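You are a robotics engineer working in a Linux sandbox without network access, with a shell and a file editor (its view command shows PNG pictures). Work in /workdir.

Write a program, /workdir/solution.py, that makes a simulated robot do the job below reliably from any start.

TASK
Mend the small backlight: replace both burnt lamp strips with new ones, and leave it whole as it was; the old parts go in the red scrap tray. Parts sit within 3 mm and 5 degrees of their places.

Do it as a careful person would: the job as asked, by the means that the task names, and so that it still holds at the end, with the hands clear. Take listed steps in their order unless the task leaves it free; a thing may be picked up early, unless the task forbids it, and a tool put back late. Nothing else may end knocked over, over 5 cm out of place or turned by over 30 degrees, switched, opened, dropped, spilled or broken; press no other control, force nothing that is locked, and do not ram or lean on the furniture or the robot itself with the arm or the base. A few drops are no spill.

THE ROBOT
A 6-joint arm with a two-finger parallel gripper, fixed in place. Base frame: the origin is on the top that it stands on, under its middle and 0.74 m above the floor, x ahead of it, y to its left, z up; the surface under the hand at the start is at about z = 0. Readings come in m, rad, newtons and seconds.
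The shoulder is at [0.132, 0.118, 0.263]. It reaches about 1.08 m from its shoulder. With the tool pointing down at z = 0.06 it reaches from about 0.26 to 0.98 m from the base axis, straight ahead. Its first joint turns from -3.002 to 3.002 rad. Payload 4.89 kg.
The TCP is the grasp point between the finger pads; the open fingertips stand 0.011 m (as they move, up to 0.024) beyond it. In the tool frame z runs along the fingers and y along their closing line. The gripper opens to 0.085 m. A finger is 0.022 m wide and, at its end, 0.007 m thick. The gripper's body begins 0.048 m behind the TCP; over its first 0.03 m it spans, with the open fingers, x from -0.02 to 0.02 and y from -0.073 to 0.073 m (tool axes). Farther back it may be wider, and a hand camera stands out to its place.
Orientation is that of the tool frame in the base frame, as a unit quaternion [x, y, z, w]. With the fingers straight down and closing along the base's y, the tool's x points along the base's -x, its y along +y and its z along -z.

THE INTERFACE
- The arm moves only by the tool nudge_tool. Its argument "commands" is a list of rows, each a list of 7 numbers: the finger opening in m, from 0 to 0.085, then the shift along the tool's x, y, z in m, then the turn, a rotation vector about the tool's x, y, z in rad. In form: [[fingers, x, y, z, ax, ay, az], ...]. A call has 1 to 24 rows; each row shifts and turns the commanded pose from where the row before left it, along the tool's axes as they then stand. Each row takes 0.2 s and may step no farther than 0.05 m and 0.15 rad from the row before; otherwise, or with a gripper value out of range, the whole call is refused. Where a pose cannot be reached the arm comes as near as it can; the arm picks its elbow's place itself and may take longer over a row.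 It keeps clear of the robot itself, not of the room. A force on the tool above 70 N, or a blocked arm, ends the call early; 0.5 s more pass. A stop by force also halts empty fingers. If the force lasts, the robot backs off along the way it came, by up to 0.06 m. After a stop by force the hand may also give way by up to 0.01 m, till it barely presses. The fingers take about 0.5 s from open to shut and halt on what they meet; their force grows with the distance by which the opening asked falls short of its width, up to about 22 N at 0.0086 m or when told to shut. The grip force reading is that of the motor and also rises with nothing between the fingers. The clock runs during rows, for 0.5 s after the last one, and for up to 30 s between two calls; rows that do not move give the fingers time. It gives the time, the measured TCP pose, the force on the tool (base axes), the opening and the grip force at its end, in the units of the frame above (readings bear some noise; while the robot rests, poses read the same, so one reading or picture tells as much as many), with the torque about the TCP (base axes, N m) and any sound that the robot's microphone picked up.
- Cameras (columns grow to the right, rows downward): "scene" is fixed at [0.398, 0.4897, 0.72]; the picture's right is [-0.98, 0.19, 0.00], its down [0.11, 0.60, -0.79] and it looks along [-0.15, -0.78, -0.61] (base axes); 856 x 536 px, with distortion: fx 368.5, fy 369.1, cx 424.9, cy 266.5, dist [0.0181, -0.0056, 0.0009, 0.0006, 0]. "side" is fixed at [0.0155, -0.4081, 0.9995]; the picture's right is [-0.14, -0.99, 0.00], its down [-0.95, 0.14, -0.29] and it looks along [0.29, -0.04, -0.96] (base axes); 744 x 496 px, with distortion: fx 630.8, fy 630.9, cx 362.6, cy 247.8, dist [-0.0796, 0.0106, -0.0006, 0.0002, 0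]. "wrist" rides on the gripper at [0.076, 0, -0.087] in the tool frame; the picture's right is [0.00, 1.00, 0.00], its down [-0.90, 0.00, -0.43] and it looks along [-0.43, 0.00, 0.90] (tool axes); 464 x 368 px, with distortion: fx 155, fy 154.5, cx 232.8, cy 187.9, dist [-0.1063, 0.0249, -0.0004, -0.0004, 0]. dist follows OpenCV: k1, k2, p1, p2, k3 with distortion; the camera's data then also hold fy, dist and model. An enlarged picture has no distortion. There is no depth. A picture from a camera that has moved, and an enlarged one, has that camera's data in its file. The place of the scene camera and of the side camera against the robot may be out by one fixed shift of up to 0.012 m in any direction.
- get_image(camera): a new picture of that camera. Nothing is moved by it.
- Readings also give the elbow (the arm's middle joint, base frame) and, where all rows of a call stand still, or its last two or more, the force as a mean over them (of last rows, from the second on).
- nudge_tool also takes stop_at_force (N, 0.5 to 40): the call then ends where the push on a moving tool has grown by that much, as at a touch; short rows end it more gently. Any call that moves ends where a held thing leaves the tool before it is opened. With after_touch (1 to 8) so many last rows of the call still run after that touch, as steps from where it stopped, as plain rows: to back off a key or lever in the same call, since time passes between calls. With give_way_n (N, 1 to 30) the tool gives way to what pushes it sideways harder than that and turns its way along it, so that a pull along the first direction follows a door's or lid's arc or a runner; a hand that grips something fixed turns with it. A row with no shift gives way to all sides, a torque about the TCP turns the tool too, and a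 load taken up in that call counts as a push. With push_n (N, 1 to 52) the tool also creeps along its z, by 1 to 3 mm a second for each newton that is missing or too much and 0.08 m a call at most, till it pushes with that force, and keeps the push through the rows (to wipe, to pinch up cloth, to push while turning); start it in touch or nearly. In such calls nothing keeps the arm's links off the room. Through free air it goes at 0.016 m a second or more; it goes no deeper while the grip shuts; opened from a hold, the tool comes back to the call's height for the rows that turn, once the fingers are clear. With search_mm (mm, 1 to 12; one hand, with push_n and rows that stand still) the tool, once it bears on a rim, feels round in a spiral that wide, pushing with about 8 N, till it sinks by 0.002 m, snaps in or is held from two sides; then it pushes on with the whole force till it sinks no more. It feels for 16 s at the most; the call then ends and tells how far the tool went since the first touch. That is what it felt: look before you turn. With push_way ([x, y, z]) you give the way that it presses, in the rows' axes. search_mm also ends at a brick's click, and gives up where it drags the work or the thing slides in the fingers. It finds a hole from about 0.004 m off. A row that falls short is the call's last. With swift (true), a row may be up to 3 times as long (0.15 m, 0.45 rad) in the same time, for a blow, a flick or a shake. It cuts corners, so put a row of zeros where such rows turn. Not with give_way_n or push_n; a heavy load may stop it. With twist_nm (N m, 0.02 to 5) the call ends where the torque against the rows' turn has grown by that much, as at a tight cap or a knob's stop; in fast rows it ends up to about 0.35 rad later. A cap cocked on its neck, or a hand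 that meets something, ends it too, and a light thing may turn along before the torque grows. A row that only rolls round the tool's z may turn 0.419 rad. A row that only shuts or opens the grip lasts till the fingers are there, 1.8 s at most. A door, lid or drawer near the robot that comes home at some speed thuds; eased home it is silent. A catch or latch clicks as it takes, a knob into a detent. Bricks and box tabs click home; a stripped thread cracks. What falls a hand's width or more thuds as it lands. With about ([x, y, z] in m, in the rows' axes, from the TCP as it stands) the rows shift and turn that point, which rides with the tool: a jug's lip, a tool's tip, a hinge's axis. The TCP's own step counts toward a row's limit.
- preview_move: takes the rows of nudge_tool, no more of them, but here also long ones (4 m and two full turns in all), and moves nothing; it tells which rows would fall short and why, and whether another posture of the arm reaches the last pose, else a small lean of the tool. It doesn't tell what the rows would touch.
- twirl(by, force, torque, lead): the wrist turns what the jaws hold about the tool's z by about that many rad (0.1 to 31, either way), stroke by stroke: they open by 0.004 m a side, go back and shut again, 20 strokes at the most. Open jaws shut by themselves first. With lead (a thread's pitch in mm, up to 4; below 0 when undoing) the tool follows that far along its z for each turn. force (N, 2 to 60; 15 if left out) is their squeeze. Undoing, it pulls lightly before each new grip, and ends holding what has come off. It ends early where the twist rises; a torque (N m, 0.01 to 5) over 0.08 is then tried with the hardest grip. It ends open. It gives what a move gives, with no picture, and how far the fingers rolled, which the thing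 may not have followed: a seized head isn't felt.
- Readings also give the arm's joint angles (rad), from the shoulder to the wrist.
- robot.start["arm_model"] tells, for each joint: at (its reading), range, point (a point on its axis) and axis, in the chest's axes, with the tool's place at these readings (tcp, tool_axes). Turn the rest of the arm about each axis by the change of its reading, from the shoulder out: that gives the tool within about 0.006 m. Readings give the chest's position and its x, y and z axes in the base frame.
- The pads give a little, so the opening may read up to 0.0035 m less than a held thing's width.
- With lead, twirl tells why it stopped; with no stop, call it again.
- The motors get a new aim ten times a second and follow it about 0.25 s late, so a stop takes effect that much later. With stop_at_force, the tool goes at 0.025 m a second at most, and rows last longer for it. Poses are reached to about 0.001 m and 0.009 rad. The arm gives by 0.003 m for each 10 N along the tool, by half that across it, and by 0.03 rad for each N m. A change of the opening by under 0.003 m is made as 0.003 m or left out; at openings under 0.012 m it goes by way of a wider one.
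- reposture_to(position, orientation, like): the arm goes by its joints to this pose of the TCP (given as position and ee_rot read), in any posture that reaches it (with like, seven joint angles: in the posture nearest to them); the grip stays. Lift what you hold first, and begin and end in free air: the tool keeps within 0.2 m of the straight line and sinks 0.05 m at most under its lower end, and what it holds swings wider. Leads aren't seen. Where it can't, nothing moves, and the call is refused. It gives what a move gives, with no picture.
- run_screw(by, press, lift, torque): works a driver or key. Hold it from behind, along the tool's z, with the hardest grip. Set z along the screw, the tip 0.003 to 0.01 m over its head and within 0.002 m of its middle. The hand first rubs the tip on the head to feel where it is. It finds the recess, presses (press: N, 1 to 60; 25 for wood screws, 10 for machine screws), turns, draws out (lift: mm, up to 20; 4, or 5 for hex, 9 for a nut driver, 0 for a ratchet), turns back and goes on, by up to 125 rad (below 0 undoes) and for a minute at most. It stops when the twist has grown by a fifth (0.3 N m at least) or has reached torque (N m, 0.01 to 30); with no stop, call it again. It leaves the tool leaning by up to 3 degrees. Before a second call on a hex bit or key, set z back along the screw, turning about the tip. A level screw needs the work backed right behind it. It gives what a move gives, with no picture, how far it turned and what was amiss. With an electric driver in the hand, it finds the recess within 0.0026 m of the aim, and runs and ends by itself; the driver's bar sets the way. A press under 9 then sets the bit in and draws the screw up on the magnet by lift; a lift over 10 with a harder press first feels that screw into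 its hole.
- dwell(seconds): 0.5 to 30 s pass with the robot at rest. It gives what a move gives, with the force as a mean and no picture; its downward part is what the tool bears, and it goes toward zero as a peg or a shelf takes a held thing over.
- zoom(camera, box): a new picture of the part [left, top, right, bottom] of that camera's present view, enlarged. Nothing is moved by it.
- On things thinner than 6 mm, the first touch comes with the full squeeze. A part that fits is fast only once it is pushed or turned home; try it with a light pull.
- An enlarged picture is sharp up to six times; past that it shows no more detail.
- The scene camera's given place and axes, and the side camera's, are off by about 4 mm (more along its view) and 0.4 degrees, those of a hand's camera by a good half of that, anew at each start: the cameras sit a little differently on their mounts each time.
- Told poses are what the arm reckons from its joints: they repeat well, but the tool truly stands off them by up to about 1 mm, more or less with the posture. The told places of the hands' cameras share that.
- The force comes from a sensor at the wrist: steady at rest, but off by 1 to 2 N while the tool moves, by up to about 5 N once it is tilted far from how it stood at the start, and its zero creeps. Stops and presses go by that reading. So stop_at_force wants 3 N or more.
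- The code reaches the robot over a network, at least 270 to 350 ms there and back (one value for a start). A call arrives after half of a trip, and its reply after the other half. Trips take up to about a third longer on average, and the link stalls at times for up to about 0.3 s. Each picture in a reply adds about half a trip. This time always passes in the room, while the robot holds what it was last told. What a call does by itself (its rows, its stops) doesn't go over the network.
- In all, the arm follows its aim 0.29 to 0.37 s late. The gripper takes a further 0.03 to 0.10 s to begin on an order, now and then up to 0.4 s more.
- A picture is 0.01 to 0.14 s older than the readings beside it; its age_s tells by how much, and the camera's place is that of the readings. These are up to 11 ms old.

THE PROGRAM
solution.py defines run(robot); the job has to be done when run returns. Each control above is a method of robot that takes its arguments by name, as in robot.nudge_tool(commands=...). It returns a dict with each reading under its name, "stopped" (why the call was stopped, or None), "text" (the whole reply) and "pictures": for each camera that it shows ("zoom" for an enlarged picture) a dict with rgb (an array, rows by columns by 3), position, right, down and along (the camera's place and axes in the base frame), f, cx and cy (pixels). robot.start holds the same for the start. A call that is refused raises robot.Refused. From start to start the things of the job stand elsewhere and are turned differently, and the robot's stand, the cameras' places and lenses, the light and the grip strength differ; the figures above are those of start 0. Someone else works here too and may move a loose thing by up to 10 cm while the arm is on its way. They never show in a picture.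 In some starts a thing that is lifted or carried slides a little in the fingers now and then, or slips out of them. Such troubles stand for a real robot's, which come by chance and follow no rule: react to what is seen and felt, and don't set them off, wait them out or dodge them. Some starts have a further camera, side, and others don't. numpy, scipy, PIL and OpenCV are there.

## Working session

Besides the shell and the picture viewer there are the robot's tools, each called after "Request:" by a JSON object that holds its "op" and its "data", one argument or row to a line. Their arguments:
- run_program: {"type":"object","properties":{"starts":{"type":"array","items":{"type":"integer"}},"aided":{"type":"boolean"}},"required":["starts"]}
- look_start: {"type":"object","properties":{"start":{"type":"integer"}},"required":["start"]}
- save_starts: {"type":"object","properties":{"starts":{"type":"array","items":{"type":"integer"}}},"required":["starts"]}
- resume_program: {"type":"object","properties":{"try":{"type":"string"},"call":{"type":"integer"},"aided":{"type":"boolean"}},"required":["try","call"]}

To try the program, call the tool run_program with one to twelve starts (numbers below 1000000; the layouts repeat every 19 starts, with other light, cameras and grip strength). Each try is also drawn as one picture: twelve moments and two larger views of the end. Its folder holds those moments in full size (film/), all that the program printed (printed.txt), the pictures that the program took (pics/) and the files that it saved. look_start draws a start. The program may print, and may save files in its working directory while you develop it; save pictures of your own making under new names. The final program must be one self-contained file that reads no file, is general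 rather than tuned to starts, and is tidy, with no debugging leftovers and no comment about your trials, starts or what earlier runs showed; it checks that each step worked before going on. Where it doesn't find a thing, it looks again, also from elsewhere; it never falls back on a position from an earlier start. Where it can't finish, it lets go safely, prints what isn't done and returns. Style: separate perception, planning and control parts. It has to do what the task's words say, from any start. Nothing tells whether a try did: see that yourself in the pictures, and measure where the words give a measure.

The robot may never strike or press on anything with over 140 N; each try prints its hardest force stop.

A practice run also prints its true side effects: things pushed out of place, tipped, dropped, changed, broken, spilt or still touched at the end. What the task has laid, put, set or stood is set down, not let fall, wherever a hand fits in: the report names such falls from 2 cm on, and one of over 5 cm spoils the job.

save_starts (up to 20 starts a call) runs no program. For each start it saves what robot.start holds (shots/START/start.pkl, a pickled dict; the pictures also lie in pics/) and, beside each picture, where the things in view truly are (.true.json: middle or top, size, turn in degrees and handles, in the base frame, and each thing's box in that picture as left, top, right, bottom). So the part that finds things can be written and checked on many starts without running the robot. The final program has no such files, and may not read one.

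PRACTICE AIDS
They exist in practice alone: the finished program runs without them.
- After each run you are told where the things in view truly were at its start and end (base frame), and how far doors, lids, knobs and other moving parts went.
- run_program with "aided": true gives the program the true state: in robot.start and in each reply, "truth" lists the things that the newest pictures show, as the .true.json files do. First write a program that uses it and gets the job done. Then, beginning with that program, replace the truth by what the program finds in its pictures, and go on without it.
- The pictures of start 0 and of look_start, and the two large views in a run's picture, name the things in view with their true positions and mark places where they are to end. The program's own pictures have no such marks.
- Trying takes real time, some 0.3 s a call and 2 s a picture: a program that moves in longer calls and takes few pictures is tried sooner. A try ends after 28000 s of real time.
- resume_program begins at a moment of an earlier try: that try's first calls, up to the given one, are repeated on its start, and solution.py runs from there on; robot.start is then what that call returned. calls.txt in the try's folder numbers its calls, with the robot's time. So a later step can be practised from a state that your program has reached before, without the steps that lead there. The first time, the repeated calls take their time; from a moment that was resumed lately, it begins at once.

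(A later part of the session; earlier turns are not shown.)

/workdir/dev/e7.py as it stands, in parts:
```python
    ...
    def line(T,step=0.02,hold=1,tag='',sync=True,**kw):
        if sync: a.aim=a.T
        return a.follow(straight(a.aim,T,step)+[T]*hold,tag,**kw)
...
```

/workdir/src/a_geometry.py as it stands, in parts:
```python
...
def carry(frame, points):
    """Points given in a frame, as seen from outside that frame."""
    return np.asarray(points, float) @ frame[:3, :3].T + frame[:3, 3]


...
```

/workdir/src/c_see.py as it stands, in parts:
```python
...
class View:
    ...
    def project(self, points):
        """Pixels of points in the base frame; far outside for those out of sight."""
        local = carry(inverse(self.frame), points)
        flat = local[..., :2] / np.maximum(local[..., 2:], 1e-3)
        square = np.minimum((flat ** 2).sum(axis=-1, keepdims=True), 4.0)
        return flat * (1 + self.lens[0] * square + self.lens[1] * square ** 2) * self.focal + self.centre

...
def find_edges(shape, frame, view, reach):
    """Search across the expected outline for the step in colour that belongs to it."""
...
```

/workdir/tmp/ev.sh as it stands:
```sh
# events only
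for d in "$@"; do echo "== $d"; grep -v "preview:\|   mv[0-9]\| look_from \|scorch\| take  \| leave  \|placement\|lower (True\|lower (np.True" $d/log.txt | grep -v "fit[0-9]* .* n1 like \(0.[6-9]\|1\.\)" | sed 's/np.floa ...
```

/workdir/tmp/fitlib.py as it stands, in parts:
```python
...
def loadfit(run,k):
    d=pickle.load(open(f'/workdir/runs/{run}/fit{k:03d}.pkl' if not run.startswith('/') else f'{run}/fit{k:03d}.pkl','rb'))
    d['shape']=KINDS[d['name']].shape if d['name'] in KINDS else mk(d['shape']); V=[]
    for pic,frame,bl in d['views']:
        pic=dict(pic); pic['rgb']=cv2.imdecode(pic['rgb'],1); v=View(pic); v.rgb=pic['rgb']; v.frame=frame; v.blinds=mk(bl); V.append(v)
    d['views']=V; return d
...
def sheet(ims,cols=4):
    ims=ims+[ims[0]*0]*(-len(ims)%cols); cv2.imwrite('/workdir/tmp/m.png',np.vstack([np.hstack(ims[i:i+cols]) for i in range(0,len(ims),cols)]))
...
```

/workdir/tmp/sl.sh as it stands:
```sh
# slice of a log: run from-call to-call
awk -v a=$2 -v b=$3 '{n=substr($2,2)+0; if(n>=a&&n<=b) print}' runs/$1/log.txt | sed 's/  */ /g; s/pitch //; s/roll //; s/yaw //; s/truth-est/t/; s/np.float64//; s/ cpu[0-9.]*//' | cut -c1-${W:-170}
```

```bash
cd /workdir; cat tmp/fitlib.py; grep -h "lower (" runs/01[23]_start*/log.txt | grep -c True; grep "lower (" runs/01[23]_start*/log.txt | grep False | grep -v 013_start11 | cut -c1-160; for d in runs/013_start{6,10,17,12,9,14}; do W=150 sh tmp/ev.sh $d | grep "==\|TROUBLE\|n1 like"; done
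```

```text
import pickle,sys,glob,os
exec(''.join(open(f).read() for f in sorted(glob.glob('/workdir/src/[a-e]_*.py'))))
np.set_printoptions(precision=1,suppress=True,linewidth=200)
KINDS={k.name:k for k in (NEW_STRIP,BURNT_STRIP,PEG)}
def mk(so): return None if so is None else Shape([Solid(*s) for s in so])
def loadfit(run,k):
    d=pickle.load(open(f'/workdir/runs/{run}/fit{k:03d}.pkl' if not run.startswith('/') else f'{run}/fit{k:03d}.pkl','rb'))
    d['shape']=KINDS[d['name']].shape if d['name'] in KINDS else mk(d['shape']); V=[]
    for pic,frame,bl in d['views']:
        pic=dict(pic); pic['rgb']=cv2.imdecode(pic['rgb'],1); v=View(pic); v.rgb=pic['rgb']; v.frame=frame; v.blinds=mk(bl); V.append(v)
    d['views']=V; return d
def draw(shape,frame,v,scale=1,tag=''):
    im=cv2.resize(v.rgb[:,:,::-1].copy(),None,fx=scale,fy=scale,interpolation=cv2.INTER_CUBIC)
    e=find_edges(shape,frame,v,.0007); ok=e.matched()
    for p,o in zip(v.project(carry(frame,e.points)),ok):
        cv2.circle(im,tuple(((p+.5)*scale*16-8).astype(int)),16,(0,255,0) if o else (0,0,255),-1,cv2.LINE_AA,4)
    cv2.putText(im,tag,(4,16),0,0.5,(0,255,255),1); return cv2.resize(im,(464,374)) if im.shape[:2]!=(374,464) else im
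def sheet(ims,cols=4):
    ims=ims+[ims[0]*0]*(-len(ims)%cols); cv2.imwrite('/workdir/tmp/m.png',np.vstack([np.hstack(ims[i:i+cols]) for i in range(0,len(ims),cols)]))
if __name__=='__main__':
    ims=[]
    for a in sys.argv[1:]:
        if 'start' in a or '/' in a: run=a; continue
        k,*w=a.split(':'); d=loadfit(run,int(k))
        for i,v in enumerate(d['views']):
            if not w or str(i) in w: ims.append(draw(d['shape'],d['frame'],v,tag=f"{run[-7:]} {k}:{i} {d['score']:.2f}"))
    sheet(ims)
125
runs/012_start0/log.txt: 217.0 #136 lower (np.False_, '[-268.0 -109.7 48.4 | yaw -120.0 pitch -18.8 roll 0.1]') cpu0.0
runs/012_start3/log.txt:  73.2 #47  lower (np.False_, '[-267.6 -106.8 48.2 | yaw -120.2 pitch -30.4 roll 0.2]') cpu0.0
runs/013_start6/log.txt: 376.4 #229 lower (False, '[46.9 0.2 45.1 | yaw -90.4 pitch 1.6 roll 0.8]') cpu0.0
runs/013_start6/log.txt: 391.8 #238 lower (False, '[47.8 0.6 44.9 | yaw -90.0 pitch 1.4 roll 0.1]') cpu0.0
runs/013_start6/log.txt: 407.4 #247 lower (False, '[47.9 0.9 45.0 | yaw -89.9 pitch 1.1 roll -0.0]') cpu0.0
== runs/013_start6
 24.6 #16 fit000 cal fixture90 n1 like 0.59 [-4.5 -1.9 -0.1 | yaw -0.1 pitch 0.0 roll -0.0] moved [-4.5 -1.9 -0.1] [-0. 0. -0.1] 
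 262.7 #166 fit040 new strip n1 like 0.16 [-246.3 102.8 25.6 | yaw -90.5 pitch -1.7 roll -83.5] moved [-2.7 -0.7 -0.2] [ 7.4 -0.8 0.5] truth-est [-1. 
 262.7 #166 take TROUBLE a new strip is not where it was expected
 319.9 #199 fit049 new strip n1 like 0.36 [-100.6 -3.7 21.7 | yaw 89.3 pitch -0.2 roll -26.3] moved [-0.5 -0. -1.3] [-11.2 0.1 -0.8] truth-est [ 1.8 -
 319.9 #199 leave TROUBLE a new strip is not where it was expected
== runs/013_start10
== runs/013_start17
== runs/013_start12
== runs/013_start9
 248.9 #166 take TROUBLE a new strip has been moved
== runs/013_start14
 237.9 #159 fit039 burnt strip n1 like 0.54 [314.7 14.0 20.4 | yaw -90.4 pitch -0.2 roll 0.4] moved [-0.5 -0.1 1.1] [ 0.4 -0.2 -0.4] truth-est [-0.3 0
```

```bash
cd /workdir; python3 tmp/fitlib.py 013_start11 9:1 38:1 40:1 42:1 012_start3 9:1 013_start10 8:1 013_start14 8:1 013_start1 8:1; grep -h " peg n1" runs/013_start{10,14,1}/log.txt | head -8 | cut -c1-200
```

```text
  57.0 #35   fit008  peg n1 like 0.91 [-149.9 -56.2 22.7 | yaw -90.1 pitch 0.0 roll -0.0] moved [-0.1 -0.  -0.4] [-0.  0. -0.] truth-est [ 0.7 -0.6  0.3]
  69.2 #43   fit009  peg n1 like 0.66 [-270.6 -109.9 63.7 | yaw -120.3 pitch 0.2 roll -0.3] moved [ 0.  -0.6 -0.1] [0.  0.2 0. ] truth-est [ 0.3 -0.3  0.3]
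  82.1 #51   fit012  peg n1 like 0.91 [-269.6 -112.1 19.7 | yaw -120.1 pitch 0.0 roll -0.0] moved [ 0.1  0.2 -0.3] [0. 0. 0.] truth-est [ 0.5 -0.3  0.3]
 161.8 #102  fit024  peg n1 like 0.91 [-269.7 -112.2 19.8 | yaw -120.0 pitch 0.0 roll -0.0] moved [ 0.1  0.2 -0.4] [ 0.  0. -0.] truth-est [ 0.6 -0.5  0.2]
 175.2 #110  fit025  peg n1 like 0.80 [-150.4 -55.5 65.0 | yaw -120.4 pitch 0.2 roll -0.0] moved [-0.3 -0.9 -0.2] [0.  0.3 0. ] truth-est [ 0.  -0.1  1. ]
 188.9 #118  fit028  peg n1 like 0.91 [-149.9 -55.8 22.4 | yaw -120.1 pitch -0.0 roll 0.0] moved [-0.1  0.   0.1] [ 0. -0.  0.] truth-est [ 0.3 -0.6  0.6]
 194.2 #124  fit030  peg n1 like 0.91 [49.7 -56.1 22.9 | yaw -90.1 pitch 0.0 roll -0.0] moved [-0.1 -0.  -0.3] [-0.  0. -0.] truth-est [ 0.8 -1.   0.1]
 208.4 #132  fit031  peg n1 like 0.69 [-270.2 -111.9 65.0 | yaw -119.8 pitch 0.2 roll -0.4] moved [ 0.1 -0.4 -0.8] [0.  0.3 0. ] truth-est [0.3 0.1 0. ]
```

View /workdir/tmp/m.png

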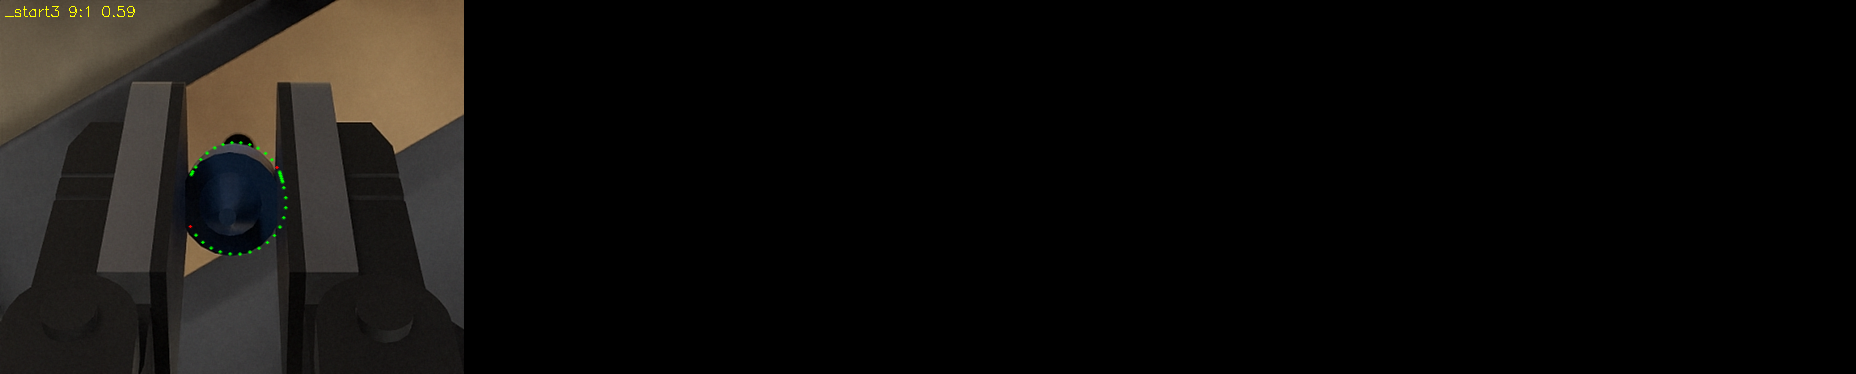

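```bash
cd /workdir; python3 tmp/fitlib.py 013_start11 9 38 40 42 013_start10 9 25 31 013_start14 9
```

```text
(no output)
```

View /workdir/tmp/m.png

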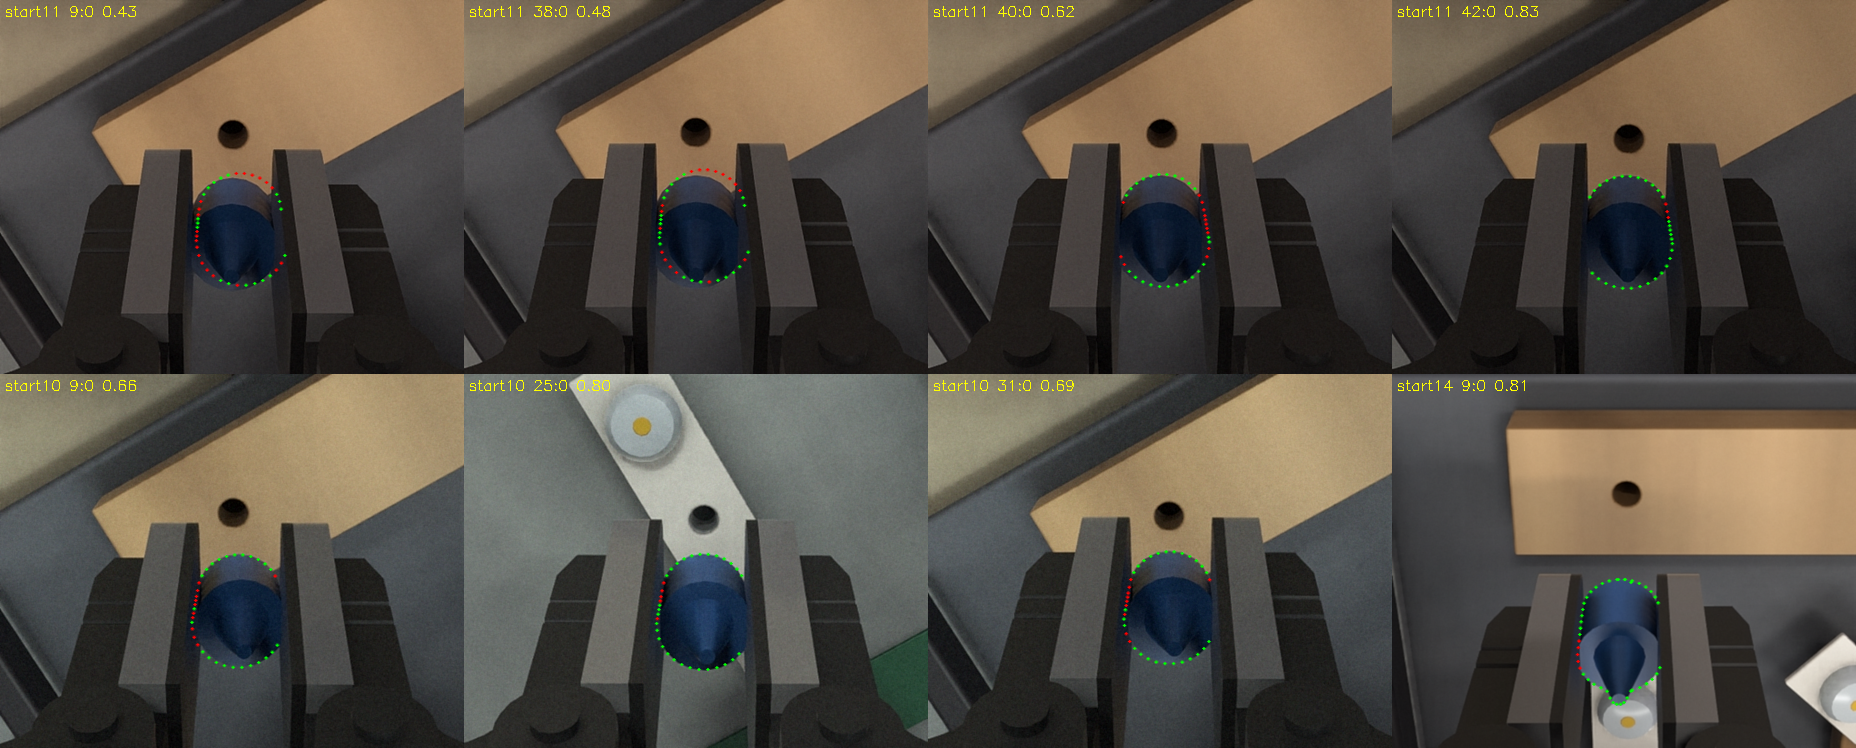

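```bash
cd /workdir/tmp; cat > t1.py <<'E'
from fitlib import *
ims=[]
for run,k in [('013_start11',9),('013_start10',9),('012_start3',9),('013_start14',9)]:
    d=loadfit(run,k); v=d['views'][-1]; r,g,b=v.levels
    c=v.project(carry(d['frame'],(0,0,.007))).astype(int)
    for name,m in (('rgb',None),('blue',b-(3*r+g)/4),('b-r',b-r),('g',g)):
        im=v.rgb[:,:,::-1]*2.0 if m is None else np.dstack([(m-(-.8 if name!='g' else 3.4))/1.6*255]*3)
        im=np.clip(im,0,255).astype(np.uint8)[c[1]-90:c[1]+90,c[0]-110:c[0]+110]
        im=cv2.resize(im,None,fx=2,fy=2,interpolation=cv2.INTER_CUBIC)
        if name=='blue':
            e=find_edges(d['shape'],d['frame'],v,.002)
            for p,q,s in zip(v.project(carry(d['frame'],e.points)),v.project(carry(d['frame'],e.points+e.normals*e.offsets[:,None])),e.strength):
                cv2.line(im,tuple(((p-c+[110,90])*2).astype(int)),tuple(((q-c+[110,90])*2).astype(int)),(0,0,255) if s<.04 else (0,255,0),1)
        ims.append(im)
sheet(ims)
E
python3 t1.py
```

```text
(no output)
```

View /workdir/tmp/m.png

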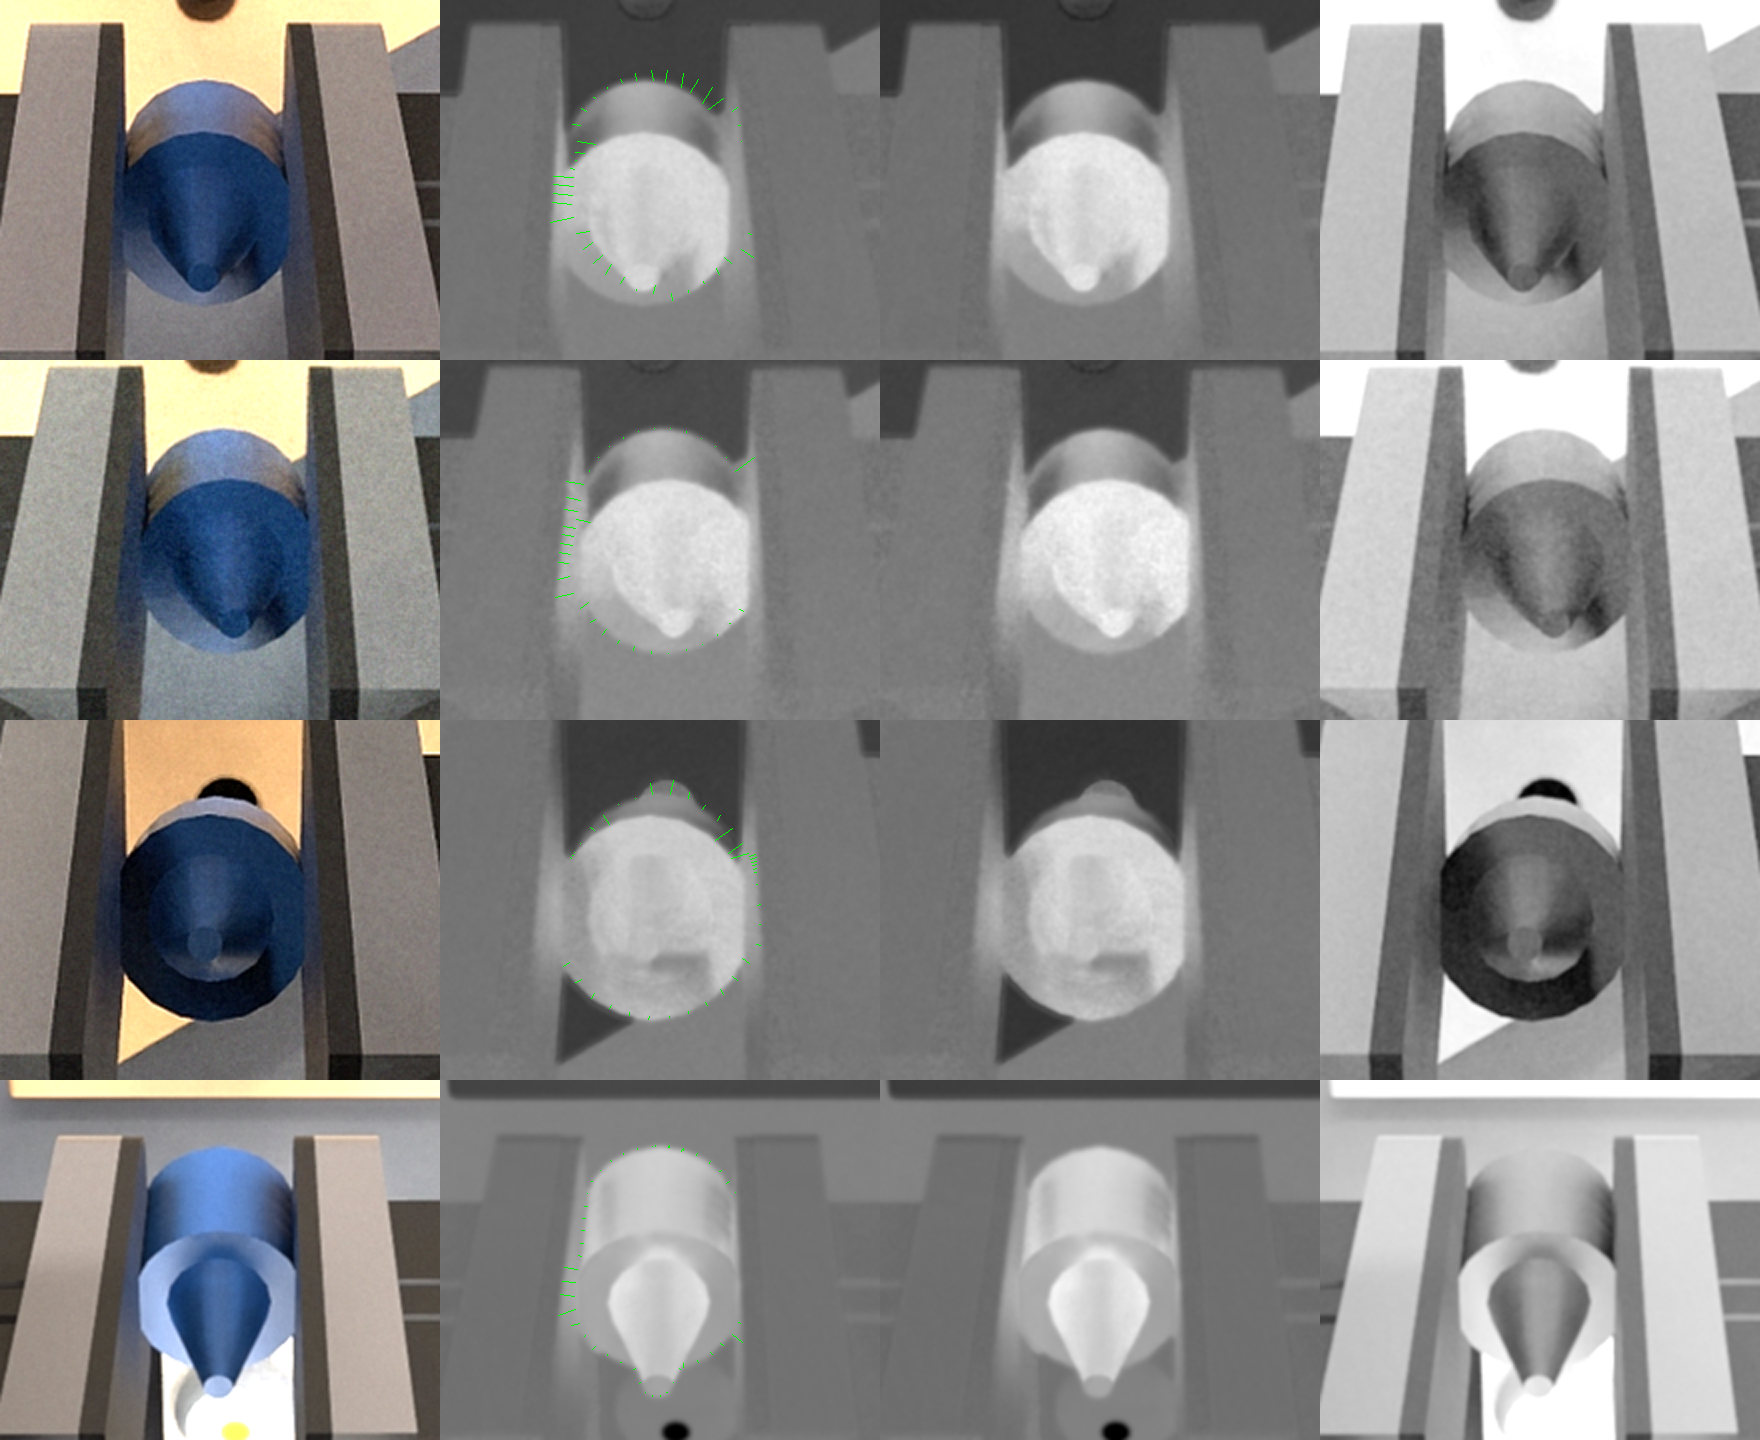

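```bash
cd /workdir; W=200 sh tmp/ev.sh runs/013_start6 | sed -n '22,60p' | cut -c1-200;  sh tmp/sl.sh 013_start6 214 260 | cut -c1-170 | grep -v "mv[1-9] g0 f38\|placement\|fixture"
```

```text
 190.0 #117 bring DONE peg -> backlight real 291 cpu0.8
 190.0 #119 transfer ('peg', 'peg block', 48, ((0.25), 0.013, '[50.6 -54.8 48.8 | yaw -89.9 pitch -15.0 roll 0.1]')) cpu0.1
 222.8 #139 bring DONE peg -> peg block real 340 cpu0.7
 222.8 #141 transfer ('burnt strip', 'scrap tray', 144, ((0.24), 0.018, '[50.3 -0.1 46.3 | yaw -90.0 pitch 0.0 roll -0.0]')) cpu0.2
 254.8 #160 bring DONE burnt strip -> scrap tray real 377 cpu0.8
 254.8 #160 transfer ('new strip', 'backlight', 1, None) cpu0.0
 254.8 #162 transfer ('new strip', 'backlight', 96, ((1.34), 0.022, '[-222.8 100.2 42.3 | yaw -2.6 pitch 30.9 roll -2.5]')) cpu0.2
 262.7 #166 fit040 new strip n1 like 0.16 [-246.3 102.8 25.6 | yaw -90.5 pitch -1.7 roll -83.5] moved [-2.7 -0.7 -0.2] [ 7.4 -0.8 0.5] truth-est [-1. 1.3 -8.8]
 262.7 #166 take TROUBLE a new strip is not where it was expected
 265.6 #167 get_clear cpu0.0
 270.5 #170 sightings ['[-248.2 102.1 20.0 | yaw 90.1', '[-269.8 -70.0 20.0 | yaw 90.1', '[-150.1 46.3 20.0 | yaw 90.1', '[-46.9 221.7 20.0 | yaw 168.1', '[-144.5 -60.0 20.0 | yaw 96.1', '[-158.1 -79.
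 270.5 #171 fit041 new strip n96 like 0.72 [-248.0 103.4 19.2 | yaw -91.6 pitch 0.5 roll -104.8] moved [ 5.4 -3.4 10.2] [ -2.6 -142.1 109.5] truth-est [-1.6 -0.4 -1.7]
 270.5 #172 fit042 new strip n96 like 0.53 [-269.2 -70.9 24.8 | yaw -89.1 pitch -2.4 roll 38.3] moved [10.1 -4.7 15.8] [ -3.2 -58.5 -168.6] truth-est [ 69.6 -118.2 -1.4]
 270.5 #173 fit043 new strip n96 like 0.22 [-50.5 225.9 16.2 | yaw -10.0 pitch 2.9 roll 8.8] moved [13. 3.4 7.2] [ 4.8 -13.5 -177.8] truth-est [-226.3 2.5 6.8]
 270.5 #174 fit044 new strip n96 like 0.14 [-22.7 13.7 18.1 | yaw -160.2 pitch -3.3 roll 129.6] moved [ 2. -3.4 9.1] [129.5 -3.3 3. ] truth-est [-15.8 29.1 8.2]
 280.7 #177 fit045 new strip n97 like 0.77 [-247.1 103.2 15.3 | yaw -91.4 pitch -0.1 roll -92.0] moved [0.2 3.5 1.8] [12.8 -0.1 -0.6] truth-est [-1.4 0.5 1.7]
 280.7 #177 find_part cpu5.8
 280.7 #177 transfer ('new strip', 'backlight', 1, None) cpu0.0
 280.7 #179 transfer ('new strip', 'backlight', 96, ((1.3), 0.022, '[-228.4 102.8 36.1 | yaw -1.4 pitch 17.0 roll -0.1]')) cpu0.4
 319.9 #199 fit049 new strip n1 like 0.36 [-100.6 -3.7 21.7 | yaw 89.3 pitch -0.2 roll -26.3] moved [-0.5 -0. -1.3] [-11.2 0.1 -0.8] truth-est [ 1.8 -2.1 0.5]
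 319.9 #199 leave TROUBLE a new strip is not where it was expected
 322.8 #200 get_clear cpu0.0
 328.2 #203 sightings ['[-98.9 -1.2 20.0 | yaw 90.1', '[-50.9 -1.0 20.0 | yaw 90.1', '[98.9 -123.8 20.0 | yaw -167.9', '[-270.0 157.8 20.0 | yaw 93.1', '[-154.7 1.5 20.0 | yaw -92.9', '[-0.8 -145.3 20
 328.2 #204 fit050 new strip n96 like 0.98 [-97.1 -1.1 21.9 | yaw 89.5 pitch -0.3 roll -0.8] moved [ 4.2 -4.9 12.9] [-0.8 -0.2 -0.7] truth-est [-0.8 2.3 0.1]
 328.2 #205 fit051 new strip n96 like 0.19 [99.2 -128.5 7.9 | yaw 8.6 pitch 1.6 roll 88.4] moved [ 9.7 -0.5 -1.1] [ 2.1 123. 126.3] truth-est [130.1 -48.4 17. ]
 328.2 #206 fit052 new strip n96 like 0.20 [-260.3 144.5 27.2 | yaw 91.8 pitch 1.9 roll 154.3] moved [-16.7 -18.5 18.2] [154.3 -1.3 -2.9] truth-est [-145.7 -106.7 -0.4]
 328.2 #207 fit053 new strip n96 like 0.12 [2.4 -137.7 25.4 | yaw 11.3 pitch -0.2 roll 61.1] moved [ 0.2 -11.9 16.4] [ 0.9 91.1 154.4] truth-est [138.8 54.8 -1.4]
 338.3 #210 fit054 new strip n97 like 0.94 [-96.9 -2.0 22.4 | yaw 89.5 pitch -0.0 roll 0.3] moved [-1. -0.2 0.5] [1.1 0.2 0.1] truth-est [ 0.2 2.5 -0.4]
 338.3 #210 find_part cpu6.0
 338.3 #212 transfer ('new strip', 'backlight', 1, ((0.24), 0.018, '[-96.8 -2.0 46.2 | yaw 89.5 pitch -0.0 roll 0.3]')) cpu0.1
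 376.4 #229 lower (False, '[46.9 0.2 45.1 | yaw -90.4 pitch 1.6 roll 0.8]') cpu0.0
 391.8 #238 lower (False, '[47.8 0.6 44.9 | yaw -90.0 pitch 1.4 roll 0.1]') cpu0.0
 407.4 #247 lower (False, '[47.9 0.9 45.0 | yaw -89.9 pitch 1.1 roll -0.0]') cpu0.0
 426.9 #260 bring DONE new strip -> backlight real 579 cpu15.6
 426.9 #262 transfer ('peg', 'backlight', 24, ((0.25), 0.013, '[-268.8 -111.4 46.6 | yaw -119.9 pitch -15.0 roll 0.1]')) cpu0.1
 461.7 #282 bring DONE peg -> backlight real 626 cpu0.9
 464.6 #283 get_clear cpu0.1
 466.9 #284 END real 629
 348.1 #214 mv22 g26 f- [-96.5 -1.9 68.5 | 89.5 0.1 0.1] F [0. 0.1 0.1] w25.9 
 348.1 #216 fit055 new strip n1 like 0.72 [-100.2 -2.7 20.6 | 89.5 1.5 0.4] moved [-0.7 3.3 -1.8] [ 0.1 1.5 -0. ] t [ 0.8 -0.8 1.4]
 351.1 #217 mv2 g26 f6 [-100.0 -2.2 54.3 | 89.6 1.3 0.5] F [-0.4 -0.4 0. ] w25.9 
 353.2 #218 mv5 g26 f6 [-100.0 -2.2 44.8 | 89.6 1.7 0.3] F [-0.1 0.1 0.3] w25.9 
 354.5 #219 mv1 g0 f- [-100.1 -2.2 44.8 | 89.6 1.7 0.3] F [ 0. -0.1 0.4] w18.0 
 357.6 #220 take
 364.0 #222 mv24 g0 f- [31.9 -3.2 88.3 | -111.2 -0.2 0.0] F [ 0.3 -0.4 -0.4] w18.0 
 366.0 #223 mv5 g0 f- [48.3 -3.5 88.2 | -90.5 -0.2 -0.1] F [ 0.2 -0. -0.3] w18.0 
 366.0 #225 fit056 new strip n1 like 0.94 [51.4 -4.4 65.4 | -90.0 -1.8 -0.9] moved [0.6 3.2 1.4] [-0.8 -1.6 0.5] t [-0.2 2.9 0.6]
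 370.0 #226 mv3 g0 f6 [47.2 0.4 58.3 | -90.1 2.1 0.7] F [-0.4 -0.2 -0.1] w18.0 
 371.4 #227 mv2 g0 f6 [47.5 0.3 55.3 | -90.5 1.5 0.9] F [-0.1 -0.2 0.3] w18.0 
 375.2 #228 mv14 g0 f25 [47.6 1.3 45.2 | -90.2 1.4 0.7] F [-0.8 4.2 16.9] w18.0 
 376.4 #229 mv1 g0 f- [47.1 0.6 46.3 | -90.4 1.6 1.0] F [ 0.4 -0.8 2.2] w18.0 
 376.4 #229 lower (False, '[46.9 0.2 45.1 | -90.4 1.6 0.8]')
 381.7 #232 mv4 g0 f- [47.4 -0.2 87.2 | -90.5 1.3 0.6] F [ 0.2 -0. -0.7] w18.0 
 381.7 #234 fit058 new strip n1 like 0.94 [50.1 -1.1 64.8 | -90.5 -0.2 0.4] moved [ 0.6 -0.7 0.3] [ 0.7 0.2 -0.4] t [-0.4 2.5 0.2]
 385.4 #235 mv3 g0 f6 [47.1 0.8 57.8 | -90.1 1.7 0.2] F [ 0.1 -0.1 0.5] w18.0 
 386.9 #236 mv2 g0 f6 [48.2 1.3 54.9 | -89.5 1.0 0.1] F [0. 0.2 0.5] w18.0 
 390.5 #237 mv14 g0 f25 [48.3 1.3 45.2 | -89.5 1.1 0.0] F [-1.6 6. 18.8] w18.0 stopped in row 14: the force on the tool changed by as much as was ask
 391.8 #238 mv1 g0 f- [48.2 1.2 45.2 | -89.5 1.1 0.0] F [-0.1 -0.5 0.4] w18.0 
 391.8 #238 lower (False, '[47.8 0.6 44.9 | -90.0 1.4 0.1]')
 397.1 #241 mv4 g0 f- [47.7 0.3 87.3 | -90.1 1.5 -0.2] F [ 0.1 0. -0.3] w18.0 
 397.1 #243 fit060 new strip n1 like 0.95 [50.1 -0.6 64.7 | -90.1 0.4 -0.2] moved [ 0.1 -0. -0.2] [ 0.1 0.4 -0.1] t [-0.9 2.5 0.3]
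 400.9 #244 mv3 g0 f6 [47.7 0.6 58.0 | -90.1 1.0 -0.0] F [-0.6 -0.2 0.5] w18.0 
 402.3 #245 mv2 g0 f6 [47.7 0.5 55.1 | -90.1 1.0 -0.0] F [ 0.4 -0.3 0.1] w18.0 
 406.2 #246 mv14 g0 f25 [48.1 1.4 45.2 | -89.9 1.0 -0.1] F [-1.6 5.5 16.1] w18.0 
 407.4 #247 mv1 g0 f- [48.1 1.5 45.2 | -89.9 1.0 -0.0] F [0.7 0.2 1. ] w18.0 
 407.4 #247 lower (False, '[47.9 0.9 45.0 | -89.9 1.1 -0.0]')
 412.8 #250 mv4 g0 f- [47.7 1.3 87.2 | -89.9 1.0 -0.0] F [ 0.1 -0.1 -0.3] w18.0 
 412.8 #252 fit062 new strip n1 like 0.96 [49.8 0.2 65.0 | -90.0 0.1 -0.0] moved [ 0.1 -0.4 0.4] [-0.1 0.2 -0.1] t [-0.7 2.2 0. ]
 416.6 #253 mv3 g0 f6 [48.7 1.6 58.3 | -89.9 1.0 -0.0] F [0. 0.1 0.6] w18.0 
 418.1 #254 mv2 g0 f6 [48.1 0.8 54.3 | -89.9 0.6 0.2] F [-0.2 0. 0.4] w18.0 
 422.0 #255 mv14 g0 f25 [48.1 1.3 45.3 | -89.9 0.7 -0.0] F [-0.9 6.3 18.3] w18.0 snap 
 423.3 #256 mv1 g0 f- [48.1 1.3 45.3 | -89.9 0.7 0.1] F [ 0.3 -0.4 1.2] w18.0 
 423.3 #256 lower (True, '[48.1 1.1 44.9 | -89.8 0.9 0.0]')
 424.7 #257 mv1 g26 f- [48.1 1.4 45.2 | -89.7 0.7 0.1] F [-0.1 -0. 0.6] w25.9 
 426.9 #258 mv5 g26 f- [47.7 1.1 79.8 | -89.7 0.7 0.0] F [ 0.1 0.2 -0.4] w25.9 
 426.9 #260 fit065 new strip n1 like 0.97 [50.3 0.2 22.9 | -89.9 -0.1 0.2] moved [-0.4 0. -0. ] [ 0.1 -0. 0. ] t [-0.7 2.7 0.1]
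 426.9 #260 leave
 426.9 #260 bring DONE new strip -> backlight real 579
```

```bash
cd /workdir; grep -h "slip\| cal " runs/01[23]_start*/log.txt | cut -c13-170; python3 tmp/fitlib.py 013_start6 0; cat runs/013_start6/log.txt | grep "truth-est" | awk '{print $3, $4,$5}' | head -0;  grep "truth-est" runs/013_start6/log.txt | grep "like 0.[89]" | sed 's/.*fit/fit/; s/moved.*truth/truth/' | cut -c1-140 | head -12
```

```text
slip [ 1.6  2.7 -4.6] [-1.  -3.  -2.4] pan [ 291.5 -520.4   -0.1] -90.21890111241034
 fit000 cal fixture90 n1 like 0.77 [-3.2 -1.9 -0.1 | yaw -0.2 pitch -0.0 roll 0.0] moved [-3.2 -1.9 -0.1] [ 0.  -0.  -0.2] 
slip [-1.1 -0.3  3.2] [-2.1  1.2  0.6] pan [ 292.  -520.4    0. ] -90.0433633737693
 fit000 cal fixture90 n1 like 0.83 [-0.2 1.6 0.0 | yaw -0.0 pitch 0.0 roll -0.0] moved [-0.2  1.6  0. ] [-0.  0. -0.] 
slip [ 1.3 -2.9 -1.3] [-1.2 -0.3 -0.4] pan [502.9 -91.3  -0.1] -44.95975777942572
 fit000 cal fixture90 n1 like 0.88 [-0.6 -3.9 -0.1 | yaw 0.0 pitch -0.0 roll -0.0] moved [-0.6 -3.9 -0.1] [-0. -0.  0.] 
slip [2.  0.2 1.2] [-5.   3.2  1.4] pan [ 478.8 -292.6   -0.1] 179.78212306367973
 fit000 cal fixture90 n1 like 0.77 [-4.8 0.6 -0.1 | yaw -0.2 pitch -0.0 roll -0.0] moved [-4.8  0.6 -0.1] [-0.  -0.  -0.2] 
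slip [2.6 0.1 3.3] [-0.   1.   0.7] pan [ 192.1 -520.9    0. ] -89.89337392499323
 fit000 cal fixture90 n1 like 0.91 [-2.4 -1.4 0.0 | yaw -0.9 pitch -0.0 roll -0.0] moved [-2.4 -1.4  0. ] [-0.  -0.  -0.9] 
slip [1.4 0.8 1.7] [ 4.7 -1.1 -0.9] pan [ 291.4 -519.3    0.1] -90.04984239290324
 fit000 cal fixture90 n1 like 0.89 [-1.5 -3.0 0.1 | yaw -0.0 pitch 0.0 roll -0.0] moved [-1.5 -3.   0.1] [-0.  0. -0.] 
slip [-1.3 -0.5 -0.5] [-1.4  0.8  1.6] pan [ 291.  -521.1   -0. ] -90.05620888713487
 fit000 cal fixture90 n1 like 0.90 [-0.5 -2.1 -0.0 | yaw -0.1 pitch -0.0 roll -0.0] moved [-0.5 -2.1 -0. ] [-0.  -0.  -0.1] 
slip [ 0.5 -2.5 -5.2] [-2.  -0.1  0.1] pan [ 293.2 -469.6   -0.1] -89.82504163939363
 fit000 cal fixture90 n1 like 0.91 [-4.0 -4.2 -0.1 | yaw 0.2 pitch -0.0 roll -0.0] moved [-4.  -4.2 -0.1] [-0.  -0.   0.2] 
slip [ 2.6 -0.2 -1.6] [-0.1  3.5  1.9] pan [ 480.  -292.5   -0. ] 179.989978644737
 fit000 cal fixture90 n1 like 0.87 [-7.2 -0.7 -0.0 | yaw -0.0 pitch -0.0 roll -0.0] moved [-7.2 -0.7 -0. ] [-0. -0. -0.] 
slip [-1.4  0.6 -1. ] [-0.2  0.7  0.7] pan [ 292.7 -518.9   -0. ] -89.96521699091547
 fit000 cal fixture90 n1 like 0.91 [-2.0 -1.7 -0.0 | yaw 0.0 pitch -0.0 roll -0.0] moved [-2.  -1.7 -0. ] [-0. -0.  0.] 
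slip [ 2.4 -0.  -1.3] [-1.1 -0.2 -0.7] pan [ 292.6 -522.4   -0.1] -90.14004003966281
 fit000 cal fixture90 n1 like 0.59 [-4.5 -1.9 -0.1 | yaw -0.1 pitch 0.0 roll -0.0] moved [-4.5 -1.9 -0.1] [-0.   0.  -0.1] 
slip [1.2 1.8 0.5] [ 0.2 -2.8 -2. ] pan [ 292.8 -520.4    0. ] -90.05193247727577
 fit000 cal fixture90 n1 like 0.91 [-1.2 -0.0 0.0 | yaw -0.1 pitch -0.0 roll -0.0] moved [-1.2 -0.   0. ] [-0.  -0.  -0.1] 
fit001  new strip n96 like 0.98 [-375.8 45.6 13.5 | yaw 141.4 pitch 7.0 roll -5.3] truth-est [-1.1  2.4 -0.5]
fit005  new strip n97 like 0.86 [-376.3 45.5 11.8 | yaw 141.4 pitch 6.8 roll -5.5] truth-est [-1.   1.9  1.3]
fit008  peg n1 like 0.91 [-150.0 -56.5 22.3 | yaw -89.9 pitch 0.0 roll -0.0] truth-est [-0.5  2.2  0.7]
fit012  peg n1 like 0.90 [-269.5 -114.7 19.3 | yaw -120.0 pitch 0.0 roll 0.0] truth-est [0.4 2.6 0.7]
fit014  burnt strip n1 like 0.85 [-149.9 -0.3 22.7 | yaw -89.9 pitch -0.3 roll 0.2] truth-est [-0.6  2.5  0.3]
fit015  burnt strip n1 like 0.82 [324.0 10.8 65.8 | yaw -90.4 pitch 0.1 roll -0.4] truth-est [-0.6  1.5 -0.8]
fit018  new strip n1 like 0.98 [-377.6 42.1 14.1 | yaw 141.5 pitch 6.8 roll -5.5] truth-est [ 2.4  0.6 -1.1]
fit019  new strip n1 like 0.87 [-147.2 -1.1 63.9 | yaw -90.5 pitch -0.4 roll 0.4] truth-est [-0.8  2.2  0.1]
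fit022  new strip n1 like 0.98 [-150.0 -0.2 22.9 | yaw -89.9 pitch -0.0 roll -0.0] truth-est [-0.8  2.4  0.1]
fit024  peg n1 like 0.91 [-269.4 -114.4 19.3 | yaw -120.0 pitch 0.0 roll 0.0] truth-est [0.2 2.7 0.7]
fit025  peg n1 like 0.89 [-146.7 -57.6 64.7 | yaw -119.7 pitch 0.9 roll -0.2] truth-est [-0.2  3.5  2.3]
fit028  peg n1 like 0.90 [-149.1 -57.5 20.4 | yaw -119.9 pitch 0.1 roll -0.1] truth-est [0.5 3.2 2.6]
```

View /workdir/tmp/m.png

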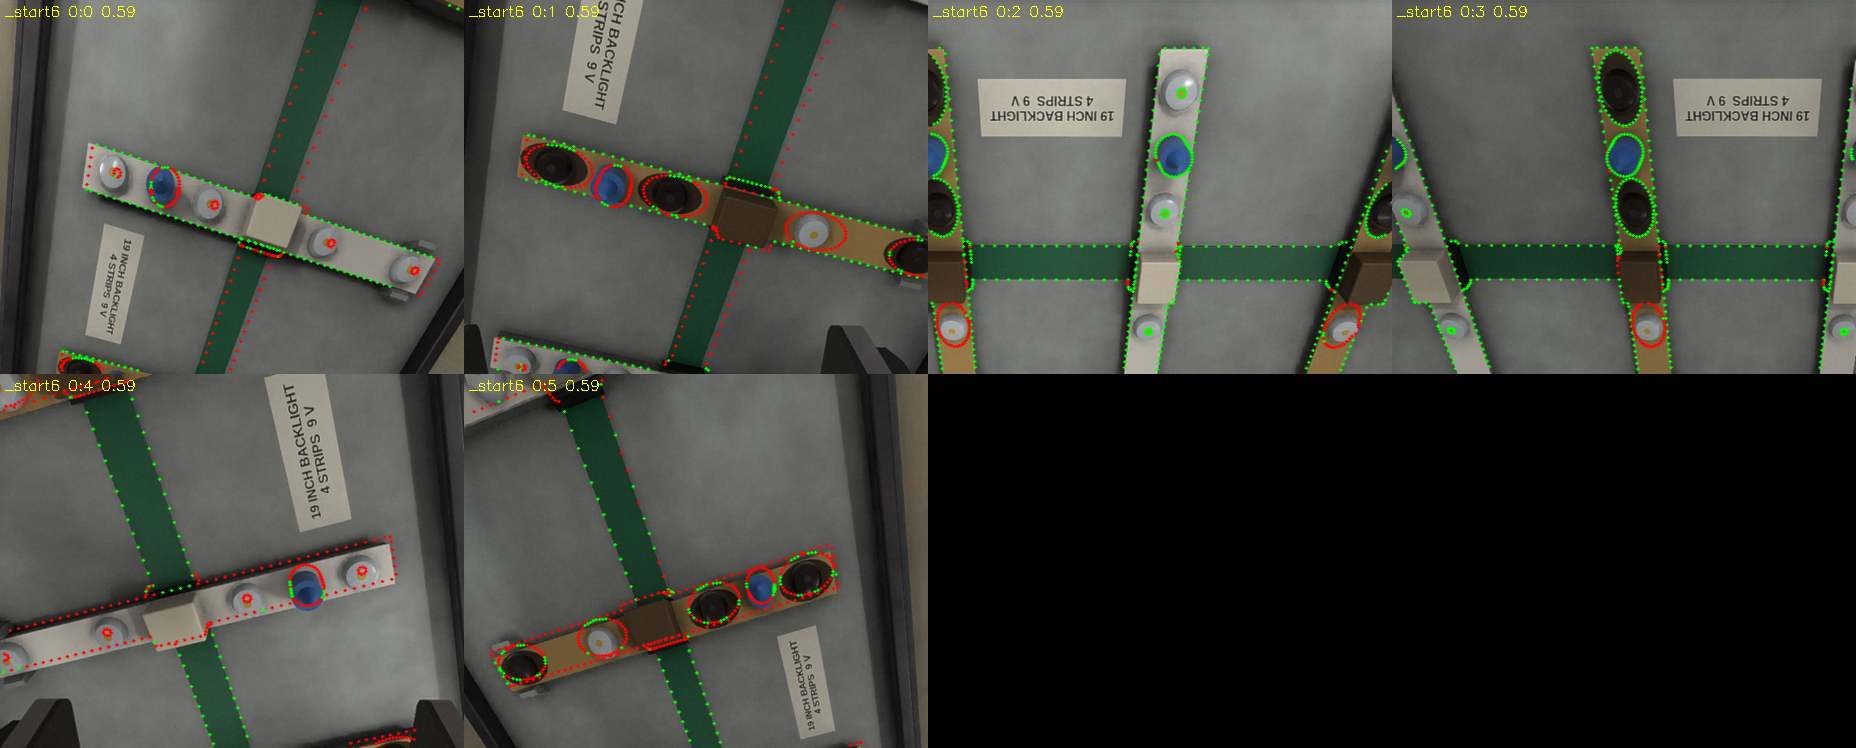

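```bash
cd /workdir; for k in "burnt strip" "new strip" "peg" "fixture"; do echo "$k:"; grep -h "fit[0-9]*  $k[0-9]* n1 " runs/01[23]_start*/log.txt | sed 's/.*like //' | cut -c1-4 | sort | head -22 | tr '\n' ' '; echo; done; grep -H "burnt strip n1 like 0.[0-6]" runs/013_start*/log.txt | cut -c6-120 | head -20
```

```text
burnt strip:
0.49 0.50 0.52 0.53 0.54 0.54 0.59 0.62 0.62 0.63 0.65 0.68 0.68 0.68 0.69 0.69 0.70 0.70 0.71 0.71 0.71 0.71 
new strip:
0.09 0.16 0.25 0.36 0.72 0.73 0.73 0.74 0.75 0.78 0.79 0.81 0.81 0.85 0.85 0.86 0.86 0.87 0.87 0.87 0.87 0.87 
peg:
0.43 0.47 0.48 0.48 0.54 0.55 0.55 0.59 0.59 0.59 0.60 0.61 0.62 0.63 0.64 0.66 0.67 0.67 0.68 0.68 0.69 0.69 
fixture:
0.64 0.65 0.65 0.65 0.66 0.67 0.68 0.68 0.68 0.69 0.69 0.69 0.69 0.69 0.70 0.70 0.70 0.71 0.71 0.72 0.72 0.73 
013_start10/log.txt: 113.7 #72   fit017  burnt strip n1 like 0.68 [322.9 13.6 23.0 | yaw -90.1 pitch -1.6 roll -1.4
013_start10/log.txt: 252.1 #161  fit039  burnt strip n1 like 0.62 [286.9 -12.8 22.8 | yaw -90.3 pitch -1.7 roll -1.
013_start14/log.txt: 110.8 #72   fit017  burnt strip n1 like 0.69 [287.2 13.4 21.5 | yaw -90.0 pitch -0.4 roll -0.4
013_start14/log.txt: 237.9 #159  fit039  burnt strip n1 like 0.54 [314.7 14.0 20.4 | yaw -90.4 pitch -0.2 roll 0.4]
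```

```bash
cd /workdir; python3 tmp/fitlib.py 013_start14 14:0 15:0 17:0 36:0 37:0 39:0 013_start10 17:0 39:0
```

```text
(no output)
```

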